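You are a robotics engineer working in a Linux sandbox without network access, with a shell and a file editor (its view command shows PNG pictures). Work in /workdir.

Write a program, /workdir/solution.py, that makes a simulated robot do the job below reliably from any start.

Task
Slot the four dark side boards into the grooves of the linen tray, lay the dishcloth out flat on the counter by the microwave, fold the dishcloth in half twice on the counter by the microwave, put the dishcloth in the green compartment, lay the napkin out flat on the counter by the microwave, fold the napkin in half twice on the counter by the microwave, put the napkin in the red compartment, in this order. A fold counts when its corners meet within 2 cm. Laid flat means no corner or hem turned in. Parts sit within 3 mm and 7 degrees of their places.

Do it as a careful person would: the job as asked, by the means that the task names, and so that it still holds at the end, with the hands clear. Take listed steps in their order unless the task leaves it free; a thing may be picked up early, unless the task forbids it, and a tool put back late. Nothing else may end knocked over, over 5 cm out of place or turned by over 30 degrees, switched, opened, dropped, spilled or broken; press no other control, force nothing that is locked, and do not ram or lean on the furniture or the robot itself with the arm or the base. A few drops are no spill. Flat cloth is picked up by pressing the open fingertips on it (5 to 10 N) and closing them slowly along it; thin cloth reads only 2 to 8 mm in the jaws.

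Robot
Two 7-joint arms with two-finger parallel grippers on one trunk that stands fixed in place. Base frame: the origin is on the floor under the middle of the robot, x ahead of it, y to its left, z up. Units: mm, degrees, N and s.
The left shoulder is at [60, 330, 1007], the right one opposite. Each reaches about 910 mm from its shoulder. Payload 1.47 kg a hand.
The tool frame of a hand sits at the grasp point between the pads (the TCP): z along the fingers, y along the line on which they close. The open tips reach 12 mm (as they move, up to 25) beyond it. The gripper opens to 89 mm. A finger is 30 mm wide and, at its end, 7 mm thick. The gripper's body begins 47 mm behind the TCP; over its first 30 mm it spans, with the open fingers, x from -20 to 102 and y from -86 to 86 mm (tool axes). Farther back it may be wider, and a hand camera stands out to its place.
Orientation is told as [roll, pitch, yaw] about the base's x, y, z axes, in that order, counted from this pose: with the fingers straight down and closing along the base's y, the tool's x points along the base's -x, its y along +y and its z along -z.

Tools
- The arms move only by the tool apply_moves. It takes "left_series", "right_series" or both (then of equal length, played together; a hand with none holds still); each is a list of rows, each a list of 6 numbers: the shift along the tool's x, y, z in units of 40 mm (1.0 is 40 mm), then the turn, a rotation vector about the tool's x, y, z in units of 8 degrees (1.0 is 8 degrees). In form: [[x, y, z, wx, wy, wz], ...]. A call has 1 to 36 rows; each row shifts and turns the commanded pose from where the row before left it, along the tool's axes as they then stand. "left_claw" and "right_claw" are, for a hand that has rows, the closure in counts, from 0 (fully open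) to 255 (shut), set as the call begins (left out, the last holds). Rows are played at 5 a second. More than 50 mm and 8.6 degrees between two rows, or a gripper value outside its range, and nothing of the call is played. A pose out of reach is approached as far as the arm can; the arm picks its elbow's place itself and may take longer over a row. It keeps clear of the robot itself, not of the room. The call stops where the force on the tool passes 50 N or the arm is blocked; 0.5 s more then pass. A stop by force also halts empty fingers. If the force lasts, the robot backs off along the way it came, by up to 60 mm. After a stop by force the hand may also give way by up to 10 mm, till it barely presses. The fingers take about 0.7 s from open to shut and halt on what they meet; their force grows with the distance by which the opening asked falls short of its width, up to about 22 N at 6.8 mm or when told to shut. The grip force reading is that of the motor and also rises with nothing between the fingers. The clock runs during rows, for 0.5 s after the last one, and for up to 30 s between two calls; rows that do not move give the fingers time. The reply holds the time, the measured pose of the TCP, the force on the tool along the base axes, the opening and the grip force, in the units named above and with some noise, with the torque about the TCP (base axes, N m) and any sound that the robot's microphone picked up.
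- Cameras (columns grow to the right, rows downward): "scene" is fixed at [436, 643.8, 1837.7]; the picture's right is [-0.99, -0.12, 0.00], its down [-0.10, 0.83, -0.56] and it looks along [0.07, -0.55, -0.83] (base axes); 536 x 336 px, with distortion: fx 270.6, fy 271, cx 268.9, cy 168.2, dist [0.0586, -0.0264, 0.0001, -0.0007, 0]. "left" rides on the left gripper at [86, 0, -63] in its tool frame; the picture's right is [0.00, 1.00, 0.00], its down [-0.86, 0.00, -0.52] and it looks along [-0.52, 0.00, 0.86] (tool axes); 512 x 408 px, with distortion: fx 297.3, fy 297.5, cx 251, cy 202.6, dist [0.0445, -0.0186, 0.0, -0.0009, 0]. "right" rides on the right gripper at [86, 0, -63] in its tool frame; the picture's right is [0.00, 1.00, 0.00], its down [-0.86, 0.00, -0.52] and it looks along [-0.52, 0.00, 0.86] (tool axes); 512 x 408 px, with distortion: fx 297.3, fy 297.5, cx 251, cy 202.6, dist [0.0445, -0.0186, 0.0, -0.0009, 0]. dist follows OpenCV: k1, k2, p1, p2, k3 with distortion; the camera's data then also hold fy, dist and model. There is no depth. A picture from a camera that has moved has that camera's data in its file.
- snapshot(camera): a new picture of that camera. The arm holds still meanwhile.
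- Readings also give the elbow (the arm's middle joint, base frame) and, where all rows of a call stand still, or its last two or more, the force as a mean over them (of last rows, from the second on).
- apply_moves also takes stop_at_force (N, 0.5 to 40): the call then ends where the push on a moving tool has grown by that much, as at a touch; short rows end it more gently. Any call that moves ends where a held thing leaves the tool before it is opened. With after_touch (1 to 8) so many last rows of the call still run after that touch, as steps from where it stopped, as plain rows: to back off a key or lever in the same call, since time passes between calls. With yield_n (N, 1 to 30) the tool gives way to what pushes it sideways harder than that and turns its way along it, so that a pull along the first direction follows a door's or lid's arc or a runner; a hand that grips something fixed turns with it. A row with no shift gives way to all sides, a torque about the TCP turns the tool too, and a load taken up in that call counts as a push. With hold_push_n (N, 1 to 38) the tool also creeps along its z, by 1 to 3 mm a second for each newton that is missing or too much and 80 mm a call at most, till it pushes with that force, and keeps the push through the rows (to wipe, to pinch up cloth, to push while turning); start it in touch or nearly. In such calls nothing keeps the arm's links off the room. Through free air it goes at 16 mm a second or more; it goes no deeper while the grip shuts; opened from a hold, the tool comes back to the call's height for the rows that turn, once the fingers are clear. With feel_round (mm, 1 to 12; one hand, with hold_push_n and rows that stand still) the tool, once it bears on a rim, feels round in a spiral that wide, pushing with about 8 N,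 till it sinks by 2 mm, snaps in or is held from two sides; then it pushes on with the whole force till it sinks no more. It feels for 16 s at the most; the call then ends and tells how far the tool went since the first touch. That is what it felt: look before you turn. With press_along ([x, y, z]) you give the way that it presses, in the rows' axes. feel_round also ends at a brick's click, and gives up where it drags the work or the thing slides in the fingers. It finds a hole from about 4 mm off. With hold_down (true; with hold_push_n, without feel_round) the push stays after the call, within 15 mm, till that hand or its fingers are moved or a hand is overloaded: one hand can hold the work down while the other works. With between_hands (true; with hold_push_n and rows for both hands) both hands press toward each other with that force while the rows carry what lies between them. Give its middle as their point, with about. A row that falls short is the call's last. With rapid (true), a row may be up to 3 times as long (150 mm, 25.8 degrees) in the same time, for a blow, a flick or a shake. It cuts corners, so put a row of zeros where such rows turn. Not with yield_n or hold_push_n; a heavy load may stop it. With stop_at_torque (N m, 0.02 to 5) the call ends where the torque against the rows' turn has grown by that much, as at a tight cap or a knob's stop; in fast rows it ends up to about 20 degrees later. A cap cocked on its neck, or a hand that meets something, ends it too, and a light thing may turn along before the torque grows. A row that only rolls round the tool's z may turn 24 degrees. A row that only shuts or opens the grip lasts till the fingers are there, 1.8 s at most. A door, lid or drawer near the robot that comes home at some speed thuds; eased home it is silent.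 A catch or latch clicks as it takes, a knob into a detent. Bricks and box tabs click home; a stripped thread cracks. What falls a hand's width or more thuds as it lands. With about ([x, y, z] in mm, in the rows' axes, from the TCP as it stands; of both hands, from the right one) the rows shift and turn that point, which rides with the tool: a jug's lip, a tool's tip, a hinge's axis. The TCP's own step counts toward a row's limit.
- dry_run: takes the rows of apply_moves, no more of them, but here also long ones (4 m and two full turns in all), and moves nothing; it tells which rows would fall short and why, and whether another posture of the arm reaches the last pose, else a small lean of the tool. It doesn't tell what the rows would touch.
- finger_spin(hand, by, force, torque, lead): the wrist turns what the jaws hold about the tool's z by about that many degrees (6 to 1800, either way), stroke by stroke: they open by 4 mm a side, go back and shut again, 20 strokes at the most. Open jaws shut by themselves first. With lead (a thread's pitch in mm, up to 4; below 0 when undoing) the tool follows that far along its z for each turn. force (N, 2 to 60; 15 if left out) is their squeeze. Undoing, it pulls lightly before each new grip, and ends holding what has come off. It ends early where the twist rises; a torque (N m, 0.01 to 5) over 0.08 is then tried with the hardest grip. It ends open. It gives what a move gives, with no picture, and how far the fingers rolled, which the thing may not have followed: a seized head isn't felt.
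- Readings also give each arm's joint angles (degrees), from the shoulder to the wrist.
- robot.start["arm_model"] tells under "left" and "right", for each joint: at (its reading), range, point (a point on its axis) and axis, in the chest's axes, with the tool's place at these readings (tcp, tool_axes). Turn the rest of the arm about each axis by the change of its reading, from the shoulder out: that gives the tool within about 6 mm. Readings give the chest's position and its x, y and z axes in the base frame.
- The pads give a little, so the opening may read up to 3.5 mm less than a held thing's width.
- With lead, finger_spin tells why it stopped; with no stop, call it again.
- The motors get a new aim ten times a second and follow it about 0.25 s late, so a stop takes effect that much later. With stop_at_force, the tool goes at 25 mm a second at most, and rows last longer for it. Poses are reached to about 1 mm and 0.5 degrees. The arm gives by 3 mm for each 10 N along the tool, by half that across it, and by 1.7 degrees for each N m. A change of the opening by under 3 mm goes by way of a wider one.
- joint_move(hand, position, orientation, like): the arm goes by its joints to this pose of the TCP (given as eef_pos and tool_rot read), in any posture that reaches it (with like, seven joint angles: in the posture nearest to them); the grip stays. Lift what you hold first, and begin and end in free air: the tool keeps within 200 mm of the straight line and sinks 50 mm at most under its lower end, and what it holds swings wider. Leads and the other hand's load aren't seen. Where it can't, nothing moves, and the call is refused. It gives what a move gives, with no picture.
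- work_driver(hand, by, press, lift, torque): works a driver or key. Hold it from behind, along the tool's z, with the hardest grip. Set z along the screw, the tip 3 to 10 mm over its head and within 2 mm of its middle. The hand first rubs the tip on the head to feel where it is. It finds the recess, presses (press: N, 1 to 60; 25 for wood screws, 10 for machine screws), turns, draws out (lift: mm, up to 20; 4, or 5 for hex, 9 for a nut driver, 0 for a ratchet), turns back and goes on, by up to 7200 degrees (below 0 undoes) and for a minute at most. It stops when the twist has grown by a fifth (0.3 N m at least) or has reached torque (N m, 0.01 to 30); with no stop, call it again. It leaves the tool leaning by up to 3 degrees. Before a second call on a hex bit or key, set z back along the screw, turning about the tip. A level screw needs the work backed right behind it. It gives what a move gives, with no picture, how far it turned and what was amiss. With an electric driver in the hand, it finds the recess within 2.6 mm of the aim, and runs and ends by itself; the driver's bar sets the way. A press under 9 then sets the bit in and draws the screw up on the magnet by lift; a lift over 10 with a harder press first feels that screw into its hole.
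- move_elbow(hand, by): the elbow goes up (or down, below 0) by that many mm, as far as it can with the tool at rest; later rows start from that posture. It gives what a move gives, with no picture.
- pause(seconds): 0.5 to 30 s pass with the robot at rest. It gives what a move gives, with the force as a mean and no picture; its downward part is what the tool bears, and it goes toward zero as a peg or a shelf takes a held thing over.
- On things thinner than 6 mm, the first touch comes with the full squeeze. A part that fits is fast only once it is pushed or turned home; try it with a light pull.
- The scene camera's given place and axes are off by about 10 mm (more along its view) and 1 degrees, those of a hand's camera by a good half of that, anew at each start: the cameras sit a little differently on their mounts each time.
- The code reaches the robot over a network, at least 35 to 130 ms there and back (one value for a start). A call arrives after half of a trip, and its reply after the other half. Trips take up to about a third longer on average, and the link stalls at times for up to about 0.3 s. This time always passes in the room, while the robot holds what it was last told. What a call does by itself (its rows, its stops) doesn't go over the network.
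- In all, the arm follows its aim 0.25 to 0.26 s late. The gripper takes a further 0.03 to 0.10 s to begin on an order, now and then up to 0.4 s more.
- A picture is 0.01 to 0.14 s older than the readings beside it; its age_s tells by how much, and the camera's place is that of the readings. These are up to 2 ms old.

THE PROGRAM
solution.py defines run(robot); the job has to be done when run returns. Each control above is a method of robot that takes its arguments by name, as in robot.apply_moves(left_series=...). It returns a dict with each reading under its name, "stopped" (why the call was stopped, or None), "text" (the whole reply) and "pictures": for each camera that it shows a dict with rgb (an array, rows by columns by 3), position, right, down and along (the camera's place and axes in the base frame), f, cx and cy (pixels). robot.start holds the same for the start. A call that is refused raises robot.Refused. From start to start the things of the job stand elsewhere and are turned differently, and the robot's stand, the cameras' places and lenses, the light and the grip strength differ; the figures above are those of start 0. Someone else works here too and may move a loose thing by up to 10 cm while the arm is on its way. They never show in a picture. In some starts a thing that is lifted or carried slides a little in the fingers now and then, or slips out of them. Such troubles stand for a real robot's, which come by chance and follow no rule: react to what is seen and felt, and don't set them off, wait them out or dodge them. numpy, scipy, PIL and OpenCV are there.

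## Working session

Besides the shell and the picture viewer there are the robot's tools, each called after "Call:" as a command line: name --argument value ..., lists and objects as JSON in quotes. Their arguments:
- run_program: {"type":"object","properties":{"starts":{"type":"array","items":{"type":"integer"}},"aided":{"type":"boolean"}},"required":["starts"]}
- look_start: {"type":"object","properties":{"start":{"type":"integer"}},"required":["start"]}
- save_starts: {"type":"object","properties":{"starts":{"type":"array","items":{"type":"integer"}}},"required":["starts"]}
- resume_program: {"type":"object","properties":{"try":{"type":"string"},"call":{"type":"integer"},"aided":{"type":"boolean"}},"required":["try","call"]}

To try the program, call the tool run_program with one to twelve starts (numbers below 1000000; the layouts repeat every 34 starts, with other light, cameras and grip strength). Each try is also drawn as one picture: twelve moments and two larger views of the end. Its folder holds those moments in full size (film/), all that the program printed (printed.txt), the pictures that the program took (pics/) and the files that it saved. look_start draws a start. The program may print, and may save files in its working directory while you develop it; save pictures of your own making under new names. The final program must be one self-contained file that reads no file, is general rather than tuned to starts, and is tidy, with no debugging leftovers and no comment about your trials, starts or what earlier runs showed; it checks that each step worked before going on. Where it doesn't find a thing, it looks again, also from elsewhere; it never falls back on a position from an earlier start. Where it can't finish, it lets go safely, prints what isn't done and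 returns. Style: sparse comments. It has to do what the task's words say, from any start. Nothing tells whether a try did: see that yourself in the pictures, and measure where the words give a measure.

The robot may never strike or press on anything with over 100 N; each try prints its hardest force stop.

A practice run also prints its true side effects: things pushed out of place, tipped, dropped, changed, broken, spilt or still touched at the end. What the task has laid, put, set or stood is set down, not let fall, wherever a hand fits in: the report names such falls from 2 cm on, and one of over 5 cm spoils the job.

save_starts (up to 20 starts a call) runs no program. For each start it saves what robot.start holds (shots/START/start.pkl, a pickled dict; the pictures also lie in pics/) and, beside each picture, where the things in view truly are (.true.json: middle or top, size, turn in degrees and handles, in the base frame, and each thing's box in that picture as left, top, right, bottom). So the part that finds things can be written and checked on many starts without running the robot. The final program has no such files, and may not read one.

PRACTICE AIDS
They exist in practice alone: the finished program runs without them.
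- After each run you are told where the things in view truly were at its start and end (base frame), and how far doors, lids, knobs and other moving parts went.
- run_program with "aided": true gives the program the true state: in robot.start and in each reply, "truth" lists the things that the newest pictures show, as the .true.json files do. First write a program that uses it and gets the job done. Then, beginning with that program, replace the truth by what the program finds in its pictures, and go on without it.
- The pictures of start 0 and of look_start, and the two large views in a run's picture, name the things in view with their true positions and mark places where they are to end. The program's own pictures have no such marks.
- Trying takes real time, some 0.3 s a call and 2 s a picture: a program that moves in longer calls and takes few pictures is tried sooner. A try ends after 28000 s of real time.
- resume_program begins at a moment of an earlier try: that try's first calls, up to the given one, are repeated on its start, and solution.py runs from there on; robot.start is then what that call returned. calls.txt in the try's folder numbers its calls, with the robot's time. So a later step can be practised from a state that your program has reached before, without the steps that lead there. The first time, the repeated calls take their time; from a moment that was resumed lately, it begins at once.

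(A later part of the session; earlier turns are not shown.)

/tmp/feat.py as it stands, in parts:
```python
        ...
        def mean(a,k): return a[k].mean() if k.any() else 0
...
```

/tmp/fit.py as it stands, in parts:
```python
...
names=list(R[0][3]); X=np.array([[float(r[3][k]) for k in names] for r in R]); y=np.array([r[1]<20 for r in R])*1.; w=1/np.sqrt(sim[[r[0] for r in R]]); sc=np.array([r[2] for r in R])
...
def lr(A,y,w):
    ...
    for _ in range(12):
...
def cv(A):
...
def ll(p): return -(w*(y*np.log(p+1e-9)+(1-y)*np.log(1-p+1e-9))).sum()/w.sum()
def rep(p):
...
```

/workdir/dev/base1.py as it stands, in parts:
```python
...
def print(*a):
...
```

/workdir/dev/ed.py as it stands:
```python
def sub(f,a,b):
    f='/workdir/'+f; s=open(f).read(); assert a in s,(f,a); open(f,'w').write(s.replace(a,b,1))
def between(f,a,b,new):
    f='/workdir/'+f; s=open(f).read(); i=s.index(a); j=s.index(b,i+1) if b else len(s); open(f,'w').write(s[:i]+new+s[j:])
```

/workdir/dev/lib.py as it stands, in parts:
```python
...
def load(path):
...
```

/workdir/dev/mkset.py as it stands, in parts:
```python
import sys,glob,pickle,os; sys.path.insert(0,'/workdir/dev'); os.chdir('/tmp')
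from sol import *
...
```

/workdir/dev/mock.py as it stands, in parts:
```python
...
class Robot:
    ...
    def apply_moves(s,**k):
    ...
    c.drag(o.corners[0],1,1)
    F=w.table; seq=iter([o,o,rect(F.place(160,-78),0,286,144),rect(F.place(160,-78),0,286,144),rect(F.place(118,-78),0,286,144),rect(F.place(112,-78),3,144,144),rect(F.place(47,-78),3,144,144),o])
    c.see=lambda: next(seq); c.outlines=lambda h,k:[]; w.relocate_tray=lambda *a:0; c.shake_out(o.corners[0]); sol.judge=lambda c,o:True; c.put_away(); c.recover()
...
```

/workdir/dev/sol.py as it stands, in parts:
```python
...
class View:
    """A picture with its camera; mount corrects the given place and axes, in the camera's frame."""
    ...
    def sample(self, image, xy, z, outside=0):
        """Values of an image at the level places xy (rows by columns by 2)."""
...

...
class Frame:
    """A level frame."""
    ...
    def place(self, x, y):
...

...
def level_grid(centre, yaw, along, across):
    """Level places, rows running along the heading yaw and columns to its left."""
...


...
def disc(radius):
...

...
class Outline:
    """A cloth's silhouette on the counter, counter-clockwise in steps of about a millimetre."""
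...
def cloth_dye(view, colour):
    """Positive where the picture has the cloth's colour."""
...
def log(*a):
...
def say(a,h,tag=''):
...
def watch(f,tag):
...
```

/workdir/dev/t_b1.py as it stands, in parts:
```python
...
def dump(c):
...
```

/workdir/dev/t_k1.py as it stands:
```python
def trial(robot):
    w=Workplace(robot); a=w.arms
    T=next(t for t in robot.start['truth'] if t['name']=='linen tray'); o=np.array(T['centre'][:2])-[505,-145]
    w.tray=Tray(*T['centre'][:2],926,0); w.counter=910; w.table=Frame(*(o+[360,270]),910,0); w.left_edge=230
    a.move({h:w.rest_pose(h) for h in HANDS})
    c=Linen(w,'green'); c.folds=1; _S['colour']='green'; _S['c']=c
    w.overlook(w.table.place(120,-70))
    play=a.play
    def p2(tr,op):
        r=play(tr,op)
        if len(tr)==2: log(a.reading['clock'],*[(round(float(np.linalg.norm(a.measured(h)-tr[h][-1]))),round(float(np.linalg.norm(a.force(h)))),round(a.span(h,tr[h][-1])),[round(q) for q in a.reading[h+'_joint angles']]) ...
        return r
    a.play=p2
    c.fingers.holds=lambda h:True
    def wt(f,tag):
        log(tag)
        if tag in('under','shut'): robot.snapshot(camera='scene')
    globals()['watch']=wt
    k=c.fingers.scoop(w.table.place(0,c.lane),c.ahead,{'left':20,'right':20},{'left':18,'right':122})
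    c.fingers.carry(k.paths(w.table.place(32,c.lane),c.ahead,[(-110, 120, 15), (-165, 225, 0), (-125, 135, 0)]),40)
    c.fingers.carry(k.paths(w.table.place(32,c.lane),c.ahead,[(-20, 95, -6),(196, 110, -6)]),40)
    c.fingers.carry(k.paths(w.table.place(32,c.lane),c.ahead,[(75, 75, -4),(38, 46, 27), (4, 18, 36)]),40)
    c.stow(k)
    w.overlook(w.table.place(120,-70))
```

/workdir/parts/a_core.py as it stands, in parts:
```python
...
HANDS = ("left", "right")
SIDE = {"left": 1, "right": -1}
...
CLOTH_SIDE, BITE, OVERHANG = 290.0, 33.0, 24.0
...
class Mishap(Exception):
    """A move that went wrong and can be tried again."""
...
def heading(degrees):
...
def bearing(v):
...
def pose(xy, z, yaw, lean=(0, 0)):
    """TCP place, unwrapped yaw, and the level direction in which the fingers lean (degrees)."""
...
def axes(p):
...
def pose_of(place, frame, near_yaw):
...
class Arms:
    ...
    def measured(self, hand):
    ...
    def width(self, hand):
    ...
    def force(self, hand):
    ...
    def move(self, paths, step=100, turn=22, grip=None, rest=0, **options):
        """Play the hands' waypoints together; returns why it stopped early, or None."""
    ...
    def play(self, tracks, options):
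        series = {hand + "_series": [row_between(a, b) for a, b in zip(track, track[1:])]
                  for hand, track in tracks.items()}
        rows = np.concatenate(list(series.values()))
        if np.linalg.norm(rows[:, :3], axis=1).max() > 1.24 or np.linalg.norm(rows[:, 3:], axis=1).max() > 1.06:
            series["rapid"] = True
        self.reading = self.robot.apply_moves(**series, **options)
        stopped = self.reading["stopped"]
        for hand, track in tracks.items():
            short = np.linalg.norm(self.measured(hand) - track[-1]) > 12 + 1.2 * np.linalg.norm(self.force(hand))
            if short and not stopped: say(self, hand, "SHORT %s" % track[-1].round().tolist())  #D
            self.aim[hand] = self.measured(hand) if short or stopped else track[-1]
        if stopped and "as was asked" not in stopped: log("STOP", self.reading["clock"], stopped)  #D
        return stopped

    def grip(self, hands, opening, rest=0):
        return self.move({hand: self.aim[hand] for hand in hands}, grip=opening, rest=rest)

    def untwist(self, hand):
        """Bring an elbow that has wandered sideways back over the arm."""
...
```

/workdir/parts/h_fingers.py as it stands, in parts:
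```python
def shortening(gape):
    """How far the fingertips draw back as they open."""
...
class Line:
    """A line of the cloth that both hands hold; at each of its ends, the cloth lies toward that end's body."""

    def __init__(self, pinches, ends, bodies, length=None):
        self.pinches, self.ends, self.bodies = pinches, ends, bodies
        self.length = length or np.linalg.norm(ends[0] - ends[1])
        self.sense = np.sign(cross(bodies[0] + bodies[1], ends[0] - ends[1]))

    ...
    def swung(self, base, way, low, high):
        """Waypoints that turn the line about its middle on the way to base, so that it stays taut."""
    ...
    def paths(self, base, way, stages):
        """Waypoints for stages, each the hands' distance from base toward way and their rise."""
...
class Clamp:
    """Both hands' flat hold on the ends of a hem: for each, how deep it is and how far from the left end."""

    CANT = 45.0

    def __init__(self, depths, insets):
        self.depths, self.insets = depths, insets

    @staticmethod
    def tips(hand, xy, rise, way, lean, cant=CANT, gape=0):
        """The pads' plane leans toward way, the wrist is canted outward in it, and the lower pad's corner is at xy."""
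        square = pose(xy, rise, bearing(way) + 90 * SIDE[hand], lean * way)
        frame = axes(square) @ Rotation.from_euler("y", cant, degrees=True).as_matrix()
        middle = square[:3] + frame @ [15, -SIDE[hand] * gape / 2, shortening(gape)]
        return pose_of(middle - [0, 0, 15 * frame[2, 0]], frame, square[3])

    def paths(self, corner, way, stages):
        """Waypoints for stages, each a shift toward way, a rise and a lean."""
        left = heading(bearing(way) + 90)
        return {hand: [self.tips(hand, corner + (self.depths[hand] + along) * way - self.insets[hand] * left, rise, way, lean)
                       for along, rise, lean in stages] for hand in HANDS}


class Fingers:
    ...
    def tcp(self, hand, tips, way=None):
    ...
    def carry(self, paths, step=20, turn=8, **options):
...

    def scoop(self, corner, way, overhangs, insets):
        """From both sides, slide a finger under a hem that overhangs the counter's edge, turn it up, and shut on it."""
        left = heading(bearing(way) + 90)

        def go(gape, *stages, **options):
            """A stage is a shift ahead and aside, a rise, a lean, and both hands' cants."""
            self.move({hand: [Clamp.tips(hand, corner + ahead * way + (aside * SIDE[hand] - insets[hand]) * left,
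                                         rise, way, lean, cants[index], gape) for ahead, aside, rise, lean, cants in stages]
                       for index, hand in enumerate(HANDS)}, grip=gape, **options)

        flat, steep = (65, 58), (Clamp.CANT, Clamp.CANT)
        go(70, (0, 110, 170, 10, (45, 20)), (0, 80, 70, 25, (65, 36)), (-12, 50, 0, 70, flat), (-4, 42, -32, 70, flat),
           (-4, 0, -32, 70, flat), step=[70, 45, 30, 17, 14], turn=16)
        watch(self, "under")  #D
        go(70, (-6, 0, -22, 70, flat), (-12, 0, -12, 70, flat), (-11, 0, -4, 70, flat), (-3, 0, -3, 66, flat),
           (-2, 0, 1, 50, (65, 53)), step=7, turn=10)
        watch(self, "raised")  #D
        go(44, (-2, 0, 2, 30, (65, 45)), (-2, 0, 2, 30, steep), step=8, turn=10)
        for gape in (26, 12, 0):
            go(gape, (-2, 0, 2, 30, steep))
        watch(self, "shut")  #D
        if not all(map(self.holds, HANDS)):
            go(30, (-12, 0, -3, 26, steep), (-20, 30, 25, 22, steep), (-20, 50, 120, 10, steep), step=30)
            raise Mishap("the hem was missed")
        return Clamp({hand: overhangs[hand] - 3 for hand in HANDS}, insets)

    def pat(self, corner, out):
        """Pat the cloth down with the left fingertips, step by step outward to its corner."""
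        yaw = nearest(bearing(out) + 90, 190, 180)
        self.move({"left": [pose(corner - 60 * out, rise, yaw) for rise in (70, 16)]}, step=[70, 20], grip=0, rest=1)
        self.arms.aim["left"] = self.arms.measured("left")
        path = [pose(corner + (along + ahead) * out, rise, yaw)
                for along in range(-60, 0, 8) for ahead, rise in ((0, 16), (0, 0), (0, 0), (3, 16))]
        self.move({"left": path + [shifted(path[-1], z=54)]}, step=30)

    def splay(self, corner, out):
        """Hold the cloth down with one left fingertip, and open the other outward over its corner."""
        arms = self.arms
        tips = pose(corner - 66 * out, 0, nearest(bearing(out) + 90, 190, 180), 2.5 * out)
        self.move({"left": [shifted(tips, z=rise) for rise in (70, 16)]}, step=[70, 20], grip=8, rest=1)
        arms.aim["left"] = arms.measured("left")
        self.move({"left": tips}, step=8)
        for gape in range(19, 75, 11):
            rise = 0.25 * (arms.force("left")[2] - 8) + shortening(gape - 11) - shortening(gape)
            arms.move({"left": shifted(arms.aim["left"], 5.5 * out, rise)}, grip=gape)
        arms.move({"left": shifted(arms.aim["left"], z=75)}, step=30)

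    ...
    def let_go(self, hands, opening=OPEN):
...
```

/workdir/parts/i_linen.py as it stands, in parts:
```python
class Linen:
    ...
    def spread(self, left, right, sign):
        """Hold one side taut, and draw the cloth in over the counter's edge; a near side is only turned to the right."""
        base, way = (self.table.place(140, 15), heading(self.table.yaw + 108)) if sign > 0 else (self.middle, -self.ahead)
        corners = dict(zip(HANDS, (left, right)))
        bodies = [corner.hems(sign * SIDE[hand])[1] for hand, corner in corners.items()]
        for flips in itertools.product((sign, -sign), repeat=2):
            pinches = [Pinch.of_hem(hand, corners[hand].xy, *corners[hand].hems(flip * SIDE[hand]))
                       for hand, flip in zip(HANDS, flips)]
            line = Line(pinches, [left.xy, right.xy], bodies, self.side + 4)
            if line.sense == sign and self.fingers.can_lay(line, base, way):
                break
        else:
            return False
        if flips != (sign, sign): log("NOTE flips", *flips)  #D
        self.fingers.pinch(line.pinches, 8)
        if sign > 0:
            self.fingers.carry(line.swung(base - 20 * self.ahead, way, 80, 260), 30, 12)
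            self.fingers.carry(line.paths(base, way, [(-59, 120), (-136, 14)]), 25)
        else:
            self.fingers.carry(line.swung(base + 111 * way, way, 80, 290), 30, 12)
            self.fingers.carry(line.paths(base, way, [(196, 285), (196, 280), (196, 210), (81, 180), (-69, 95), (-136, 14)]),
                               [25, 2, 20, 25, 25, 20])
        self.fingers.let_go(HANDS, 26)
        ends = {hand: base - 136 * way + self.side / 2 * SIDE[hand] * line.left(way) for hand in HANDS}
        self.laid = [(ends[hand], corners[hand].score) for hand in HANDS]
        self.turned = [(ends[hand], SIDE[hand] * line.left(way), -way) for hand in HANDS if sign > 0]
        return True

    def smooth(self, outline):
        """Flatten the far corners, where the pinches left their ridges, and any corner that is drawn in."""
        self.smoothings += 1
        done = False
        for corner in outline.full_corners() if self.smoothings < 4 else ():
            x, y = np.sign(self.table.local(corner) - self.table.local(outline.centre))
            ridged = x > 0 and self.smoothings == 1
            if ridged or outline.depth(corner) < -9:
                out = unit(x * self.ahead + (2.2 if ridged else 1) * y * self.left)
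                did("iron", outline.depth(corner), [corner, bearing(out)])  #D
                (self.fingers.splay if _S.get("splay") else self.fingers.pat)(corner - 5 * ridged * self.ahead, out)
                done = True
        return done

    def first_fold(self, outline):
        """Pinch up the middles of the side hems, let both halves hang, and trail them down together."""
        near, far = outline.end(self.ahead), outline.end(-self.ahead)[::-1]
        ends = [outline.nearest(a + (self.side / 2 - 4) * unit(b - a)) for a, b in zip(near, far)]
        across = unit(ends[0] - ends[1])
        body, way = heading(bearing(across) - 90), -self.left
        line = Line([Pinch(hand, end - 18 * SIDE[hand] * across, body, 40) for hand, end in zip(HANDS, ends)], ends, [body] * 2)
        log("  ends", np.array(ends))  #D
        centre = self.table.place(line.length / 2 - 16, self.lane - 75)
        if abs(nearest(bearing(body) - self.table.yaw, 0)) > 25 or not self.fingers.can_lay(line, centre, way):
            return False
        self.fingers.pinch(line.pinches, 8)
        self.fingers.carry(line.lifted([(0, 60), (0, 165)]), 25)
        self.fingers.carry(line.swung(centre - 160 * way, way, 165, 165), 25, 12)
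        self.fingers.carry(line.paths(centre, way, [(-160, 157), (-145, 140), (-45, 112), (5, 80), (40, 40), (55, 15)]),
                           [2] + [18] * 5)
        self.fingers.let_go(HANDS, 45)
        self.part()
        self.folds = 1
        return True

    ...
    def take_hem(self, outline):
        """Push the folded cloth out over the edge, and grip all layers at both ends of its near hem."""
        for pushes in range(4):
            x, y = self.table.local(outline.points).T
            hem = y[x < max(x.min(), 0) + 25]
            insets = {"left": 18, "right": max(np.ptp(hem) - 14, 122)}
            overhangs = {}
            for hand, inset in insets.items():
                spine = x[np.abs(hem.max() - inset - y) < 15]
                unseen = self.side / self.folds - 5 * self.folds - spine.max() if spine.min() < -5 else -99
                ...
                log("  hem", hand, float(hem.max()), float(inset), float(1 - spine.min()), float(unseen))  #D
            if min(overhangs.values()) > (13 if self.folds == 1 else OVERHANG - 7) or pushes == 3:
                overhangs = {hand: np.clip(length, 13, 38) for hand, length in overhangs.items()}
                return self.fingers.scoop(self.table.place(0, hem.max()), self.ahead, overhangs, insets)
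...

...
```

```bash
cd /workdir && mkdir -p dev/keep049 && cp parts/*.py dev/keep049/ && cat > /tmp/e1.py <<'P'
import sys; sys.path.insert(0,'/workdir/dev')
from ed import *
between('parts/h_fingers.py','    CANT = 45.0','    def paths(self, corner, way, stages):','''    YAWS, CANTS, LEAN = {"left": 90, "right": -270}, {"left": 50, "right": 0}, 32

    def __init__(self, depths, insets):
        self.depths, self.insets = depths, insets

    @classmethod
    def tips(cls, hand, xy, rise, way, lean, cant=0, gape=0):
        """The pads' plane leans toward way, the wrist is canted to the left in it, and the lower pad's corner is at xy."""
        square = pose(xy, rise, bearing(way) + cls.YAWS[hand], lean * way)
        frame = axes(square) @ Rotation.from_euler("y", cls.CANTS[hand] + cant, degrees=True).as_matrix()
        middle = square[:3] + frame @ [15, -gape / 2, shortening(gape)]
        return pose_of(middle - [0, 0, 15 * abs(frame[2, 0])], frame, square[3])

''')
between('parts/h_fingers.py','    def scoop(','    def splay(','''    def scoop(self, corner, way, overhangs, insets):
        """Get a finger under each end of a hem that overhangs the counter's edge, turn the hem up, and shut on it."""
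        left, lean = heading(bearing(way) + 90), Clamp.LEAN

        def go(gape, lefts, rights, **options):
            """A stage is a shift ahead and aside, a rise, a lean and an added cant."""
            self.move({hand: [Clamp.tips(hand, corner + ahead * way + (aside * SIDE[hand] - insets[hand]) * left,
                                         rise, way, *tilts, gape) for ahead, aside, rise, *tilts in stages]
                       for hand, stages in zip(HANDS, (lefts, rights))}, grip=gape, **options)

        def arc(slope, back=0, up=0, aside=0):
            """The right stage at which the hem's end, at that slope, rests on the lower pad."""
            ahead, rise = overhangs["right"] * heading(180 - slope) + (overhangs["right"] - 4) * heading(lean - 90)
            return ahead - back, aside, rise + up, lean, 0

        out = -0.6 * overhangs["left"]
        go(70, [(0, 110, 170, 10, -5), (0, 80, 70, 25, 7), (-12, 50, 0, 66, 7), (-4, 42, -27, 66, 7), (-4, 0, -27, 66, 7)],
           [arc(0, 0, 170, 50), arc(0, 10, 80), arc(0, 10, 35), arc(-30, 18, 5), arc(-30, 3, 3)],
           step=[70, 45, 30, 17, 14], turn=16)
        watch(self, "under")  #D
        go(70, [(-5, 0, -19, 66, 7), (out, 0, -11, 66, 7), (out, 0, -4, 66, 7), (-3, 0, -3, 63, 7), (-2, 0, 1, 50, 7)],
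           [arc(slope, 2) for slope in (-14, 2, 18, 34, 50)], step=7, turn=10)
        watch(self, "raised")  #D
        for gape in (44, 26, 12, 0):
            go(gape, [(-2, 0, 2, lean, 0)], [arc(90 - lean)], step=8, turn=10)
        watch(self, "shut")  #D
        if not all(map(self.holds, HANDS)):
            go(30, [(-12, 0, -3, 26, 0), (-20, 30, 25, 22, 0), (-20, 50, 120, 10, 0)],
               [arc(50, 0, 5), arc(50, 25, 30), arc(50, 10, 120)], step=30)
            raise Mishap("the hem was missed")
        return Clamp({"left": overhangs["left"] - 3, "right": overhangs["right"] - 4}, insets)

    def tauten(self, line, base, way, stage, longest):
        """Part the hands until the line between them is taut."""
        line.length = longest
        goals = {hand: self.tcp(hand, path[0]) for hand, path in line.paths(base, way, [stage]).items()}
        self.arms.move(goals, step=1.6, stop_at_force=2.5)
        line.length -= sum(SIDE[hand] * (goals[hand] - self.arms.aim[hand])[:2] @ line.left(way) for hand in HANDS)
        log("  taut", float(line.length), [self.arms.width(h) for h in HANDS], [self.arms.force(h).round().tolist() for h in HANDS])  #D

''')
sub('parts/i_linen.py','line = Line(pinches, [left.xy, right.xy], bodies, self.side + 4)','line = Line(pinches, [left.xy, right.xy], bodies)')
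sub('parts/h_fingers.py','''    def __init__(self, pinches, ends, bodies, length=None):
        self.pinches, self.ends, self.bodies = pinches, ends, bodies
        self.length = length or np.linalg.norm(ends[0] - ends[1])''','''    def __init__(self, pinches, ends, bodies):
        self.pinches, self.ends, self.bodies = pinches, ends, bodies
        self.length = np.linalg.norm(ends[0] - ends[1])''')
between('parts/i_linen.py','''        if sign > 0:
            self.fingers.carry(line.swung(base - 20''','        self.fingers.let_go(HANDS, 26)','''        aloft, rise = (base - 20 * self.ahead, 260) if sign > 0 else (base + 111 * way, 290)
        line.length = min(line.length, self.side) - 8
        self.fingers.carry(line.swung(aloft, way, 80, rise), 30, 12)
        self.fingers.tauten(line, aloft, way, (0, rise), self.side + 6)
        if sign > 0:
            self.fingers.carry(line.paths(base, way, [(-59, 120), (-136, 14)]), 25)
        else:
            self.fingers.carry(line.paths(base, way, [(196, 285), (196, 280), (196, 210), (81, 180), (-69, 95), (-136, 14)]),
                               [25, 2, 20, 25, 25, 20])
''')
sub('parts/i_linen.py','ends = {hand: base - 136 * way + self.side / 2 * SIDE[hand]','ends = {hand: base - 136 * way + line.length / 2 * SIDE[hand]')
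sub('parts/i_linen.py','(self.fingers.splay if _S.get("splay") else self.fingers.pat)(corner','self.fingers.splay(corner')
sub('parts/i_linen.py','insets = {"left": 18, "right": max(np.ptp(hem) - 14, 122)}','insets = {"left": 18, "right": max(np.ptp(hem) - 34, 95)}')
sub('parts/i_linen.py','''            if min(overhangs.values()) > (13 if self.folds == 1 else OVERHANG - 7) or pushes == 3:
                overhangs = {hand: np.clip(length, 13, 38)''','''            if self.folds == 1 or min(overhangs.values()) > OVERHANG - 7 or pushes == 3:
                overhangs = {hand: np.clip(length, 11, 38)''')
# robustness of move
between('parts/a_core.py','''        stopped = self.reading["stopped"]
        for hand, track''','    def grip(self, hands','''        stopped = self.reading["stopped"]
        for hand, track in tracks.items():
            now = self.measured(hand)
            gap = np.linalg.norm(now - track[-1]) - 1.2 * np.linalg.norm(self.force(hand))
            if gap > 12 and not self.reading["stopped"]: say(self, hand, "SHORT %s" % track[-1].round().tolist())  #D
            self.aim[hand] = now if gap > 12 or self.reading["stopped"] else track[-1]
            if gap > 30 and not stopped:
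                stopped = "the %s hand fell short" % hand
        if stopped and "as was asked" not in stopped: log("STOP", self.reading["clock"], stopped)  #D
        return stopped

''')
P
python3 /tmp/e1.py; grep -h "SHORT" runs/04[3-9]_start*/log.txt | cut -c1-230 | head -30; python3 dev/fs.py 049 | cut -c1-200
```

```text
SHORT [643.0, 140.0, 950.0, -90.0, 12.0, 9.0] r t 440.00 rt 2041 [626.5, 146.3, 949.5, -87.7, 9.4, 9.9] F [-0.8, -0.4, -1.1] w 25.80 0.10 q [23, 54, 38, 49, -31, 70, -41]
SHORT [626.0, 146.0, 1060.0, -88.0, 16.0, 15.0] r t 441.50 rt 2047 [637.0, 137.0, 1057.3, -89.7, 18.0, 14.1] F [0.3, 0.1, -0.4] w 25.80 0.10 q [21, 45, 38, 51, -30, 68, -40]
SHORT [533.0, 270.0, 1289.0, 180.0, 22.0, 0.0] l t 49.40 rt 147 [536.5, 281.8, 1294.3, 180.3, 21.8, 0.1] F [0.2, -0.5, 0.1] w 88.70 0.00 q [18, -6, -10, 75, -4, 89, 8]
SHORT [636.0, 138.0, 952.0, -110.0, 11.0, 9.0] r t 198.20 rt 488 [624.5, 145.7, 950.9, -107.6, 8.7, 9.2] F [0.2, -0.1, 0.5] w 25.90 0.00 q [31, 52, 20, 48, -15, 69, -27]
SHORT [624.0, 146.0, 1061.0, -108.0, 15.0, 14.0] r t 199.60 rt 494 [637.2, 138.7, 1060.5, -107.7, 14.9, 13.9] F [0.2, -0.1, -0.8] w 25.90 0.20 q [31, 47, 20, 41, -15, 73, -29]
SHORT [656.0, 386.0, 949.0, 180.0, 0.0, 0.0] l t 616.00 rt 2165 [656.5, 365.5, 953.9, 179.3, -0.2, -2.0] F [-0.5, -0.5, 0.5] w 26.00 0.00 q [4, 26, -11, 84, 7, 70, -9]
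SHORT [656.0, 366.0, 1064.0, 179.0, -0.0, -2.0] l t 617.50 rt 2172 [656.8, 382.8, 1060.6, 180.3, 0.1, 0.1] F [-0.2, 0.0, 0.7] w 26.00 0.00 q [3, 27, -12, 67, 5, 87, -8]
SHORT [651.0, 148.0, 951.0, -180.0, 13.0, 11.0] r t 949.50 rt 3279 [646.6, 159.1, 954.8, -179.1, 12.7, 12.1] F [0.2, -0.3, -0.1] w 26.10 0.00 q [27, 57, 32, 43, -28, 67, 48]
SHORT [646.0, 154.0, 964.0, -186.0, 25.0, -1.0] r t 956.90 rt 3290 [654.8, 143.0, 962.2, -186.5, 25.9, -3.0] F [-0.7, 0.1, 0.6] w 43.40 0.00 q [32, 56, 30, 45, -48, 71, 64]
SHORT [487.0, 221.0, 1291.0, 180.0, 22.0, 0.0] l t 218.80 rt 555 [496.6, 212.6, 1297.3, 179.9, 22.0, -0.0] F [-0.3, 0.5, 0.2] w 88.40 0.10 q [6, -10, 10, 79, -4, 90, 16]
SHORT [542.0, 294.0, 961.0, 262.0, 0.0, 0.0] l t 221.50 rt 561 [533.1, 303.6, 956.0, 261.6, 0.1, -0.1] F [0.5, 0.1, -0.6] w 40.10 0.10 q [-4, 1, 7, 117, 0, 61, 85]
SHORT [657.0, 384.0, 949.0, 180.0, 0.0, 0.0] l t 659.20 rt 2319 [656.3, 363.7, 951.7, 178.5, -0.2, -2.0] F [0.6, 0.5, -0.6] w 25.60 0.00 q [3, 26, -9, 85, 6, 70, -9]
SHORT [651.0, 146.0, 951.0, -180.0, 13.0, 11.0] r t 659.20 rt 2319 [641.3, 164.5, 955.6, -179.3, 12.7, 12.9] F [0.1, -0.5, -0.8] w 26.00 0.00 q [22, 60, 47, 45, -42, 69, 53]
SHORT [656.0, 364.0, 1062.0, 179.0, -0.0, -2.0] l t 660.80 rt 2324 [656.8, 381.2, 1060.2, 180.1, 0.2, 0.1] F [0.0, -0.1, 0.3] w 25.60 0.10 q [2, 26, -10, 67, 4, 87, -7]
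SHORT [641.0, 164.0, 1066.0, -179.0, 20.0, 19.0] r t 660.80 rt 2324 [650.1, 150.8, 1060.7, -180.0, 20.0, 15.9] F [-0.2, 0.1, -0.3] w 26.00 0.20 q [20, 51, 47, 45, -41, 69, 52]
SHORT [276.0, 179.0, 850.0, 36.0, 25.0, -80.0] l t 9.30 rt 14 [267.4, 230.1, 885.2, 35.8, 24.4, -80.7] F [-1.0, 0.0, 0.5] w 69.90 0.00 q [12, -87, -126, 176, -40, 64, -164]
SHORT [273.0, 56.0, 851.0, -48.0, 40.0, 69.0] r t 9.30 rt 14 [265.5, 3.7, 901.1, -52.6, 37.6, 64.0] F [0.7, 0.5, -0.6] w 70.10 0.00 q [63, 27, -7, 173, -3, -95, -66]
SHORT [460.0, -390.0, 1177.0, -180.0, 0.0, 0.0] r t 151.10 rt 481 [468.2, -387.6, 1188.0, -180.2, 0.1, -0.3] F [0.1, 0.0, 0.2] w 0.10 23.30 q [28, -10, -31, 89, -5, 99, -3]
SHORT [460.0, -390.0, 1177.0, -180.0, 0.0, 0.0] r t 166.20 rt 500 [445.8, -335.9, 1162.9, -164.8, 5.1, 8.1] F [-0.2, -0.7, 0.2] w 70.10 0.10 q [163, -13, -165, 68, -175, -95, 163]
SHORT [428.0, 260.0, 1290.0, 180.0, 22.0, 0.0] l t 167.20 rt 502 [365.6, 341.9, 1111.1, 70.0, 30.9, -59.3] F [0.1, 0.2, 0.0] w 88.70 0.20 q [34, -77, -54, 150, 7, 59, -115]
SHORT [460.0, -390.0, 1177.0, -180.0, 0.0, 0.0] r t 167.20 rt 502 [446.0, -341.0, 1161.8, -166.1, 5.0, 7.0] F [-0.6, -0.4, -1.0] w 88.80 0.10 q [163, -13, -165, 68, -176, -95, 164]
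SHORT [604.0, 140.0, 934.0, 180.0, 0.0, 0.0] l t 181.20 rt 520 [604.9, 160.0, 1105.8, 179.8, -0.2, 0.0] F [-0.2, 0.7, 1.3] w 0.10 22.50 q [13, 22, 7, 66, -2, 93, 18]
SHORT [377.0, 137.0, 934.0, -180.0, 0.0, 0.0] r t 181.20 rt 520 [385.3, 150.2, 1100.1, -180.0, 0.1, 0.2] F [1.2, -0.4, 0.0] w 0.00 23.00 q [93, 36, -64, 63, 32, 98, 39]
SHORT [606.0, 136.0, 934.0, 180.0, 0.0, 0.0] l t 551.20 rt 1858 [603.2, 156.4, 1104.6, 179.8, 0.2, -0.2] F [0.8, 0.1, 1.1] w 0.00 19.50 q [7, 22, 16, 67, -6, 92, 21]
SHORT [377.0, 139.0, 934.0, -180.0, 0.0, 0.0] r t 551.20 rt 1858 [375.3, 155.5, 1105.9, -179.8, -0.3, -0.2] F [0.3, 0.3, -0.3] w 0.10 22.40 q [32, 28, 40, 62, -18, 96, 66]
SHORT [602.0, 139.0, 934.0, 180.0, 0.0, 0.0] l t 439.60 rt 1501 [602.3, 156.5, 1105.3, 179.6, -0.1, 0.0] F [-1.0, -0.2, 0.3] w 0.00 22.70 q [7, 22, 15, 67, -5, 92, 20]
SHORT [376.0, 137.0, 934.0, -180.0, 0.0, 0.0] r t 439.60 rt 1501 [373.8, 156.0, 1102.9, -180.1, -0.3, -0.2] F [-0.2, -0.6, -0.5] w 0.20 22.70 q [39, 26, 28, 63, -12, 94, 64]
SHORT [602.0, 139.0, 934.0, 180.0, 0.0, 0.0] l t 466.40 rt 1552 [601.7, 157.3, 1101.4, 179.7, -0.0, -0.4] F [0.2, 0.2, -0.1] w 0.00 22.10 q [8, 21, 12, 68, -4, 91, 20]
SHORT [376.0, 137.0, 934.0, -180.0, 0.0, 0.0] r t 466.40 rt 1552 [377.6, 154.2, 1105.9, -180.2, -0.0, -0.1] F [-0.4, 0.4, 0.1] w 0.00 22.60 q [54, 24, 5, 63, -2, 94, 58]
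SHORT [514.0, -185.0, 1041.0, 84.0, 10.0, -45.0] l t 549.40 rt 1918 [490.3, -182.0, 1171.3, 89.8, -0.2, -44.6] F [0.3, 0.4, -0.3] w 4.00 28.10 q [76, 22, -48, 77, 57, 68, -69]
D 49/15#4 L275 far 261,-40 -3,1,3 near -21,-44,-4 -3,3,2 h22/21 w[4.2,2.8] || G4/21 12,17,-5 1,16,1 11,17,-2 h27/31 w[6.3,4.5] F G4/25
D 49/2#4 L271 far 260,11 4,3,2 near -22,4,-14 6,5,10 h19/19 w[3.1,3.9] || G4/9 0,4,-1 -2,3,6 -6,-2,2
D 49/22#4 L276 far 264,12 1,1,1 near -20,10,1 7,-2,7 h21/22 w[2.8,4.3] || G4/14 5,6,-3 1,-2,8 0,6,5 h25/34 w[5.2,3.6] F G4/11
D 49/26#4 L274
D 49/34#10 L272 far 258,6 6,5,3 near -24,3,-13 3,-1,17 h17/22 w[2.6,2.6] || G4/22 2,11,-1 7,9,19 2,6,12 h17/25 w[4.0,4.4] F G4/18
D 49/35#15 L279 far 271,16 -7,-3,7 near -25,11,-3 2,6,6 h22/25 w[3.7,2.4] || G4/16 3,-5,-7 2,0,9 -1,-5,7 h28/21 w[3.1,10.5] F G4/44
D 49/39#4 L277 far 266,-41 -3,-2,3 near -19,-49,1 -1,2,2 h20/20 w[2.5,2.7] || G4/10 2,-1,-3 1,7,3 2,4,0 h19/28 w[6.3,3.9] F G4/12
D 49/48#17 L282 far 261,66 -1,-1,8 near -5,47,-7 -18,15,14 h25/18 w[2.3,8.6] || G4/28 4,1,2 -4,-4,21 9,-13,-3 h15/19 w[3.8,4.1] F G4/26
D 49/7#4 L279 far 272,-37 -14,1,5 near -14,-36,5 -11,-9,0 h26/21 w[2.7,3.8] || G4/24 18,9,-8 0,-5,0 14,9,-4 h31/30 w[4.9,5.2]
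N 49/22#23 L280 far 265,14 2,1,0 near -9,-14,-25 -9,25,5 h16/22 w[1.4,3.3] ||  36,111,2 35,111,3 129,-43,9
N 49/37#14 L281 far 252,-50 3,3,2 near -17,-42,-26 -7,3,1 h9/9 w[3.1,4.5] || G4/17 4,11,0 -7,6,12 -6,2,5 h20/20 w[3.2,4.4] F G4/78
```

```bash
cd /workdir && cat > /tmp/e2.py <<'P'
import sys; sys.path.insert(0,'/workdir/dev')
from ed import *
sub('parts/a_core.py','''        self.reading = self.robot.apply_moves(**series, **options)
''','''        try:
            self.reading = self.robot.apply_moves(**series, **options)
        except self.robot.Refused as refusal:
            log("STOP", refusal)  #D
            return str(refusal)
''')
sub('parts/i_linen.py','heading(bearing(across) - 90), -self.left','heading(bearing(across) - 90), heading(self.table.yaw - 91.5)')
sub('parts/i_linen.py','self.table.place(line.length / 2 - 16,','self.table.place(self.side / 2 - 17,')
P
python3 /tmp/e2.py; cd /tmp; cat > /tmp/fit2.py <<'P'
from fit import *
for fs in (['fit50','far','obt','blunt','acu'],['fit50','white45','far'],['fit50','white45','far','obt','blunt'],['fit50','white45','far','obt','blunt','acu'],['fit50','white45','far','obt','blunt','acu','red'],['fit50','white45','shmin','far','obt','blunt','acu'],['fit50','white45','shmin','far','obt','blunt','acu','red'],['rmin','white45','shmin','far','obt','blunt','red'],['rmin','white45','far','obt','blunt','red'],['rmin','white25','far','obt','blunt','red']):
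    s=[names.index(f) for f in fs]; p=cv(Z[:,s]); b=lr(Z[:,s],y,w); print(round(ll(p),3),[float(x) for x in rep(p)],{names[j]:round(float(v/sd[j]),2) for j,v in zip(s,b)},round(b[-1]-(b[:-1]*mu[s]/sd[s]).sum(),2))
P
python3 /tmp/fit2.py; cd /workdir; sed -i "s/{'left':20,'right':20},{'left':18,'right':122}/{'left':14,'right':16},{'left':18,'right':106}/" dev/t_k1.py; dev/mk.sh dev/t_k1.py; python3 dev/mock.py | grep -v spread
```

```text
0.366 [0.92, 0.88, 0.79, 0.7, 0.57] {'fit50': -1.44, 'far': 1.43, 'obt': -0.82, 'blunt': -0.41, 'acu': 1.91} -4.19
0.376 [0.92, 0.86, 0.75, 0.69, 0.55] {'fit50': -1.82, 'white45': -2.99, 'far': 1.58} -5.11
0.362 [0.93, 0.88, 0.79, 0.69, 0.59] {'fit50': -0.98, 'white45': -3.0, 'far': 1.7, 'obt': -0.97, 'blunt': -0.25} -2.17
0.352 [0.92, 0.89, 0.81, 0.72, 0.59] {'fit50': -1.47, 'white45': -3.16, 'far': 1.39, 'obt': -0.77, 'blunt': -0.47, 'acu': 2.08} -2.65
0.346 [0.92, 0.9, 0.83, 0.74, 0.6] {'fit50': -1.39, 'white45': -5.45, 'far': 1.23, 'obt': -0.8, 'blunt': -0.49, 'acu': 2.03, 'red': -1.12} -0.78
0.341 [0.92, 0.89, 0.82, 0.74, 0.61] {'fit50': -1.34, 'white45': -2.98, 'shmin': -2.81, 'far': 1.34, 'obt': -0.89, 'blunt': -0.45, 'acu': 2.06} -1.51
0.336 [0.93, 0.9, 0.84, 0.76, 0.62] {'fit50': -1.26, 'white45': -5.14, 'shmin': -2.75, 'far': 1.19, 'obt': -0.92, 'blunt': -0.46, 'acu': 2.03, 'red': -1.05} 0.24
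0.349 [0.92, 0.9, 0.82, 0.75, 0.61] {'rmin': 0.01, 'white45': -5.26, 'shmin': -2.91, 'far': 1.67, 'obt': -1.6, 'blunt': -0.27, 'red': -1.2} 2.74
0.362 [0.92, 0.88, 0.81, 0.73, 0.6] {'rmin': 0.02, 'white45': -5.64, 'far': 1.75, 'obt': -1.56, 'blunt': -0.3, 'red': -1.3} 1.98
0.372 [0.88, 0.85, 0.78, 0.71, 0.59] {'rmin': 0.07, 'white25': -2.95, 'far': 2.03, 'obt': -1.56, 'blunt': -0.35, 'red': -0.66} -0.01
(0, 0)Traceback (most recent call last):
  File "/workdir/dev/mock.py", line 41, in <module>
    c.see=lambda: next(seq); c.outlines=lambda h,k:[]; w.relocate_tray=lambda *a:0; c.shake_out(o.corners[0]); sol.judge=lambda c,o:True; c.put_away(); c.recover()
                                                                                                                                          ~~~~~~~~~~^^
  File "/workdir/dev/sol.py", line 1423, in put_away
    outline = self.see()
  File "/workdir/dev/mock.py", line 41, in <lambda>
    c.see=lambda: next(seq); c.outlines=lambda h,k:[]; w.relocate_tray=lambda *a:0; c.shake_out(o.corners[0]); sol.judge=lambda c,o:True; c.put_away(); c.recover()
                  ~~~~^^^^^
StopIteration
```

```bash
cd /workdir && sed -i 's/rect(F.place(160,-78),0,286,144),rect(F.place(160,-78),0,286,144),rect(F.place(118,-78),0,286,144)/rect(F.place(128,-78),0,286,144),rect(F.place(128,-78),0,286,144)/' dev/mock.py && python3 dev/mock.py | grep -v spread; cat > /tmp/feat2.py <<'P'
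import sys,pickle,os; sys.path.insert(0,'/workdir/dev'); os.chdir('/tmp')
from sol import *
S=pickle.load(open('/tmp/set.pkl','rb')); R=[]
x,y=np.mgrid[-24:51,-24:51]
for n,s in enumerate(S):
    if s['open']>0.92: continue
    o=Outline(s['points'],True); v=View(s['picture'],s['mount']); dye=cloth_dye(v,s['colour'])
    g=level_grid(o.centre,0,np.arange(-230.,230),np.arange(-230.,230)); raw=(v.sample(dye,g,912,-1)>0).astype(np.uint8)
    m=cv2.morphologyEx(cv2.morphologyEx(raw, cv2.MORPH_OPEN, disc(1)), cv2.MORPH_CLOSE, disc(9)); st=g[cv2.erode(m,disc(3))>raw]
    for c in o.corners:
        e=np.linalg.norm(s['C'][:,:2]-c.xy,axis=1).min()
        local=Frame(*c.xy,0,bearing(c.inward)-45).local(o.points)
        ins=cv2.fillPoly(np.zeros(x.shape,np.uint8),[np.rint(local+24).astype(np.int32)],1)
        mis=(ins!=(np.minimum(x,y)>=0))[np.hypot(x,y)<50].mean()
        wh=(np.linalg.norm(st-c.xy,axis=1)<45).sum()/1400
        f=dict(fit50=np.log(mis+.01),obt=np.clip(c.angle-95,0,60)/22,acu=np.clip(80-c.angle,0,60)/22,blunt=min(c.blunt,8),far=np.linalg.norm(c.xy-o.centre)/100,far2=np.linalg.norm(c.xy-o.points.mean(0))/100,white45=np.sqrt(wh),red=s['colour']=='red',share=np.sqrt(len(st)/o.area),rel=np.sqrt(wh/(len(st)/o.area+.01)),angle=c.angle/22,rmin=np.log(min(*c.runs,70)))
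        R.append((n,e,c.score,f))
pickle.dump(R,open('/tmp/feat.pkl','wb'))
P
python3 /tmp/feat2.py; cat > /tmp/fit2.py <<'P'
from fit import *
for fs in (['fit50','far','obt','blunt','acu'],['fit50','far2','angle','blunt'],['fit50','far2','angle','blunt','white45'],['fit50','far2','angle','blunt','rel'],['fit50','far2','angle','blunt','white45','share'],['fit50','far2','angle','blunt','white45','red'],['fit50','far2','obt','acu','blunt','rel']):
    s=[names.index(f) for f in fs]; p=cv(Z[:,s]); b=lr(Z[:,s],y,w); print(round(ll(p),3),[float(x) for x in rep(p)],{names[j]:round(float(v/sd[j]),2) for j,v in zip(s,b)},round(b[-1]-(b[:-1]*mu[s]/sd[s]).sum(),2))
P
cd /tmp; python3 fit2.py
```

```text
(0, 0)
(50, 50)
  reach right [ 610.  346. 1180.  -79.   41.   51.] 648 130
  reach right [ 615.  360. 1189.  -72.   44.   55.] 657 123
  reach right [ 626.  354. 1169.  -72.   43.   53.] 656 122
(0, 100)
  reach right [ 558.  382. 1170.  -85.   36.   52.] 648 141
  reach right [ 566.  409. 1190.  -72.   40.   58.] 667 128
  reach right [ 577.  403. 1170.  -72.   39.   56.] 665 127
(-50, -50)
(-50, 50)
0.372 [0.91, 0.85, 0.78, 0.69, 0.57] {'fit50': -1.22, 'far': 1.57, 'obt': -0.9, 'blunt': -0.32, 'acu': 1.87} -4.09
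0.366 [0.93, 0.88, 0.79, 0.69, 0.56] {'fit50': -0.83, 'far2': 1.69, 'angle': -0.99, 'blunt': -0.34} 0.92
0.35 [0.92, 0.9, 0.82, 0.72, 0.6] {'fit50': -0.73, 'far2': 1.64, 'angle': -0.87, 'blunt': -0.41, 'white45': -3.02} 2.28
0.346 [0.93, 0.9, 0.83, 0.74, 0.61] {'fit50': -0.7, 'far2': 1.48, 'angle': -0.85, 'blunt': -0.42, 'rel': -1.98} 2.82
0.345 [0.93, 0.89, 0.83, 0.75, 0.61] {'fit50': -0.68, 'far2': 1.34, 'angle': -0.78, 'blunt': -0.43, 'white45': -5.02, 'share': 7.17} -0.34
0.342 [0.93, 0.9, 0.83, 0.76, 0.61] {'fit50': -0.65, 'far2': 1.42, 'angle': -0.76, 'blunt': -0.43, 'white45': -5.45, 'red': -1.29} 3.88
0.349 [0.93, 0.89, 0.81, 0.74, 0.61] {'fit50': -1.05, 'far2': 1.43, 'obt': -0.76, 'acu': 1.66, 'blunt': -0.4, 'rel': -2.03} -1.55
```

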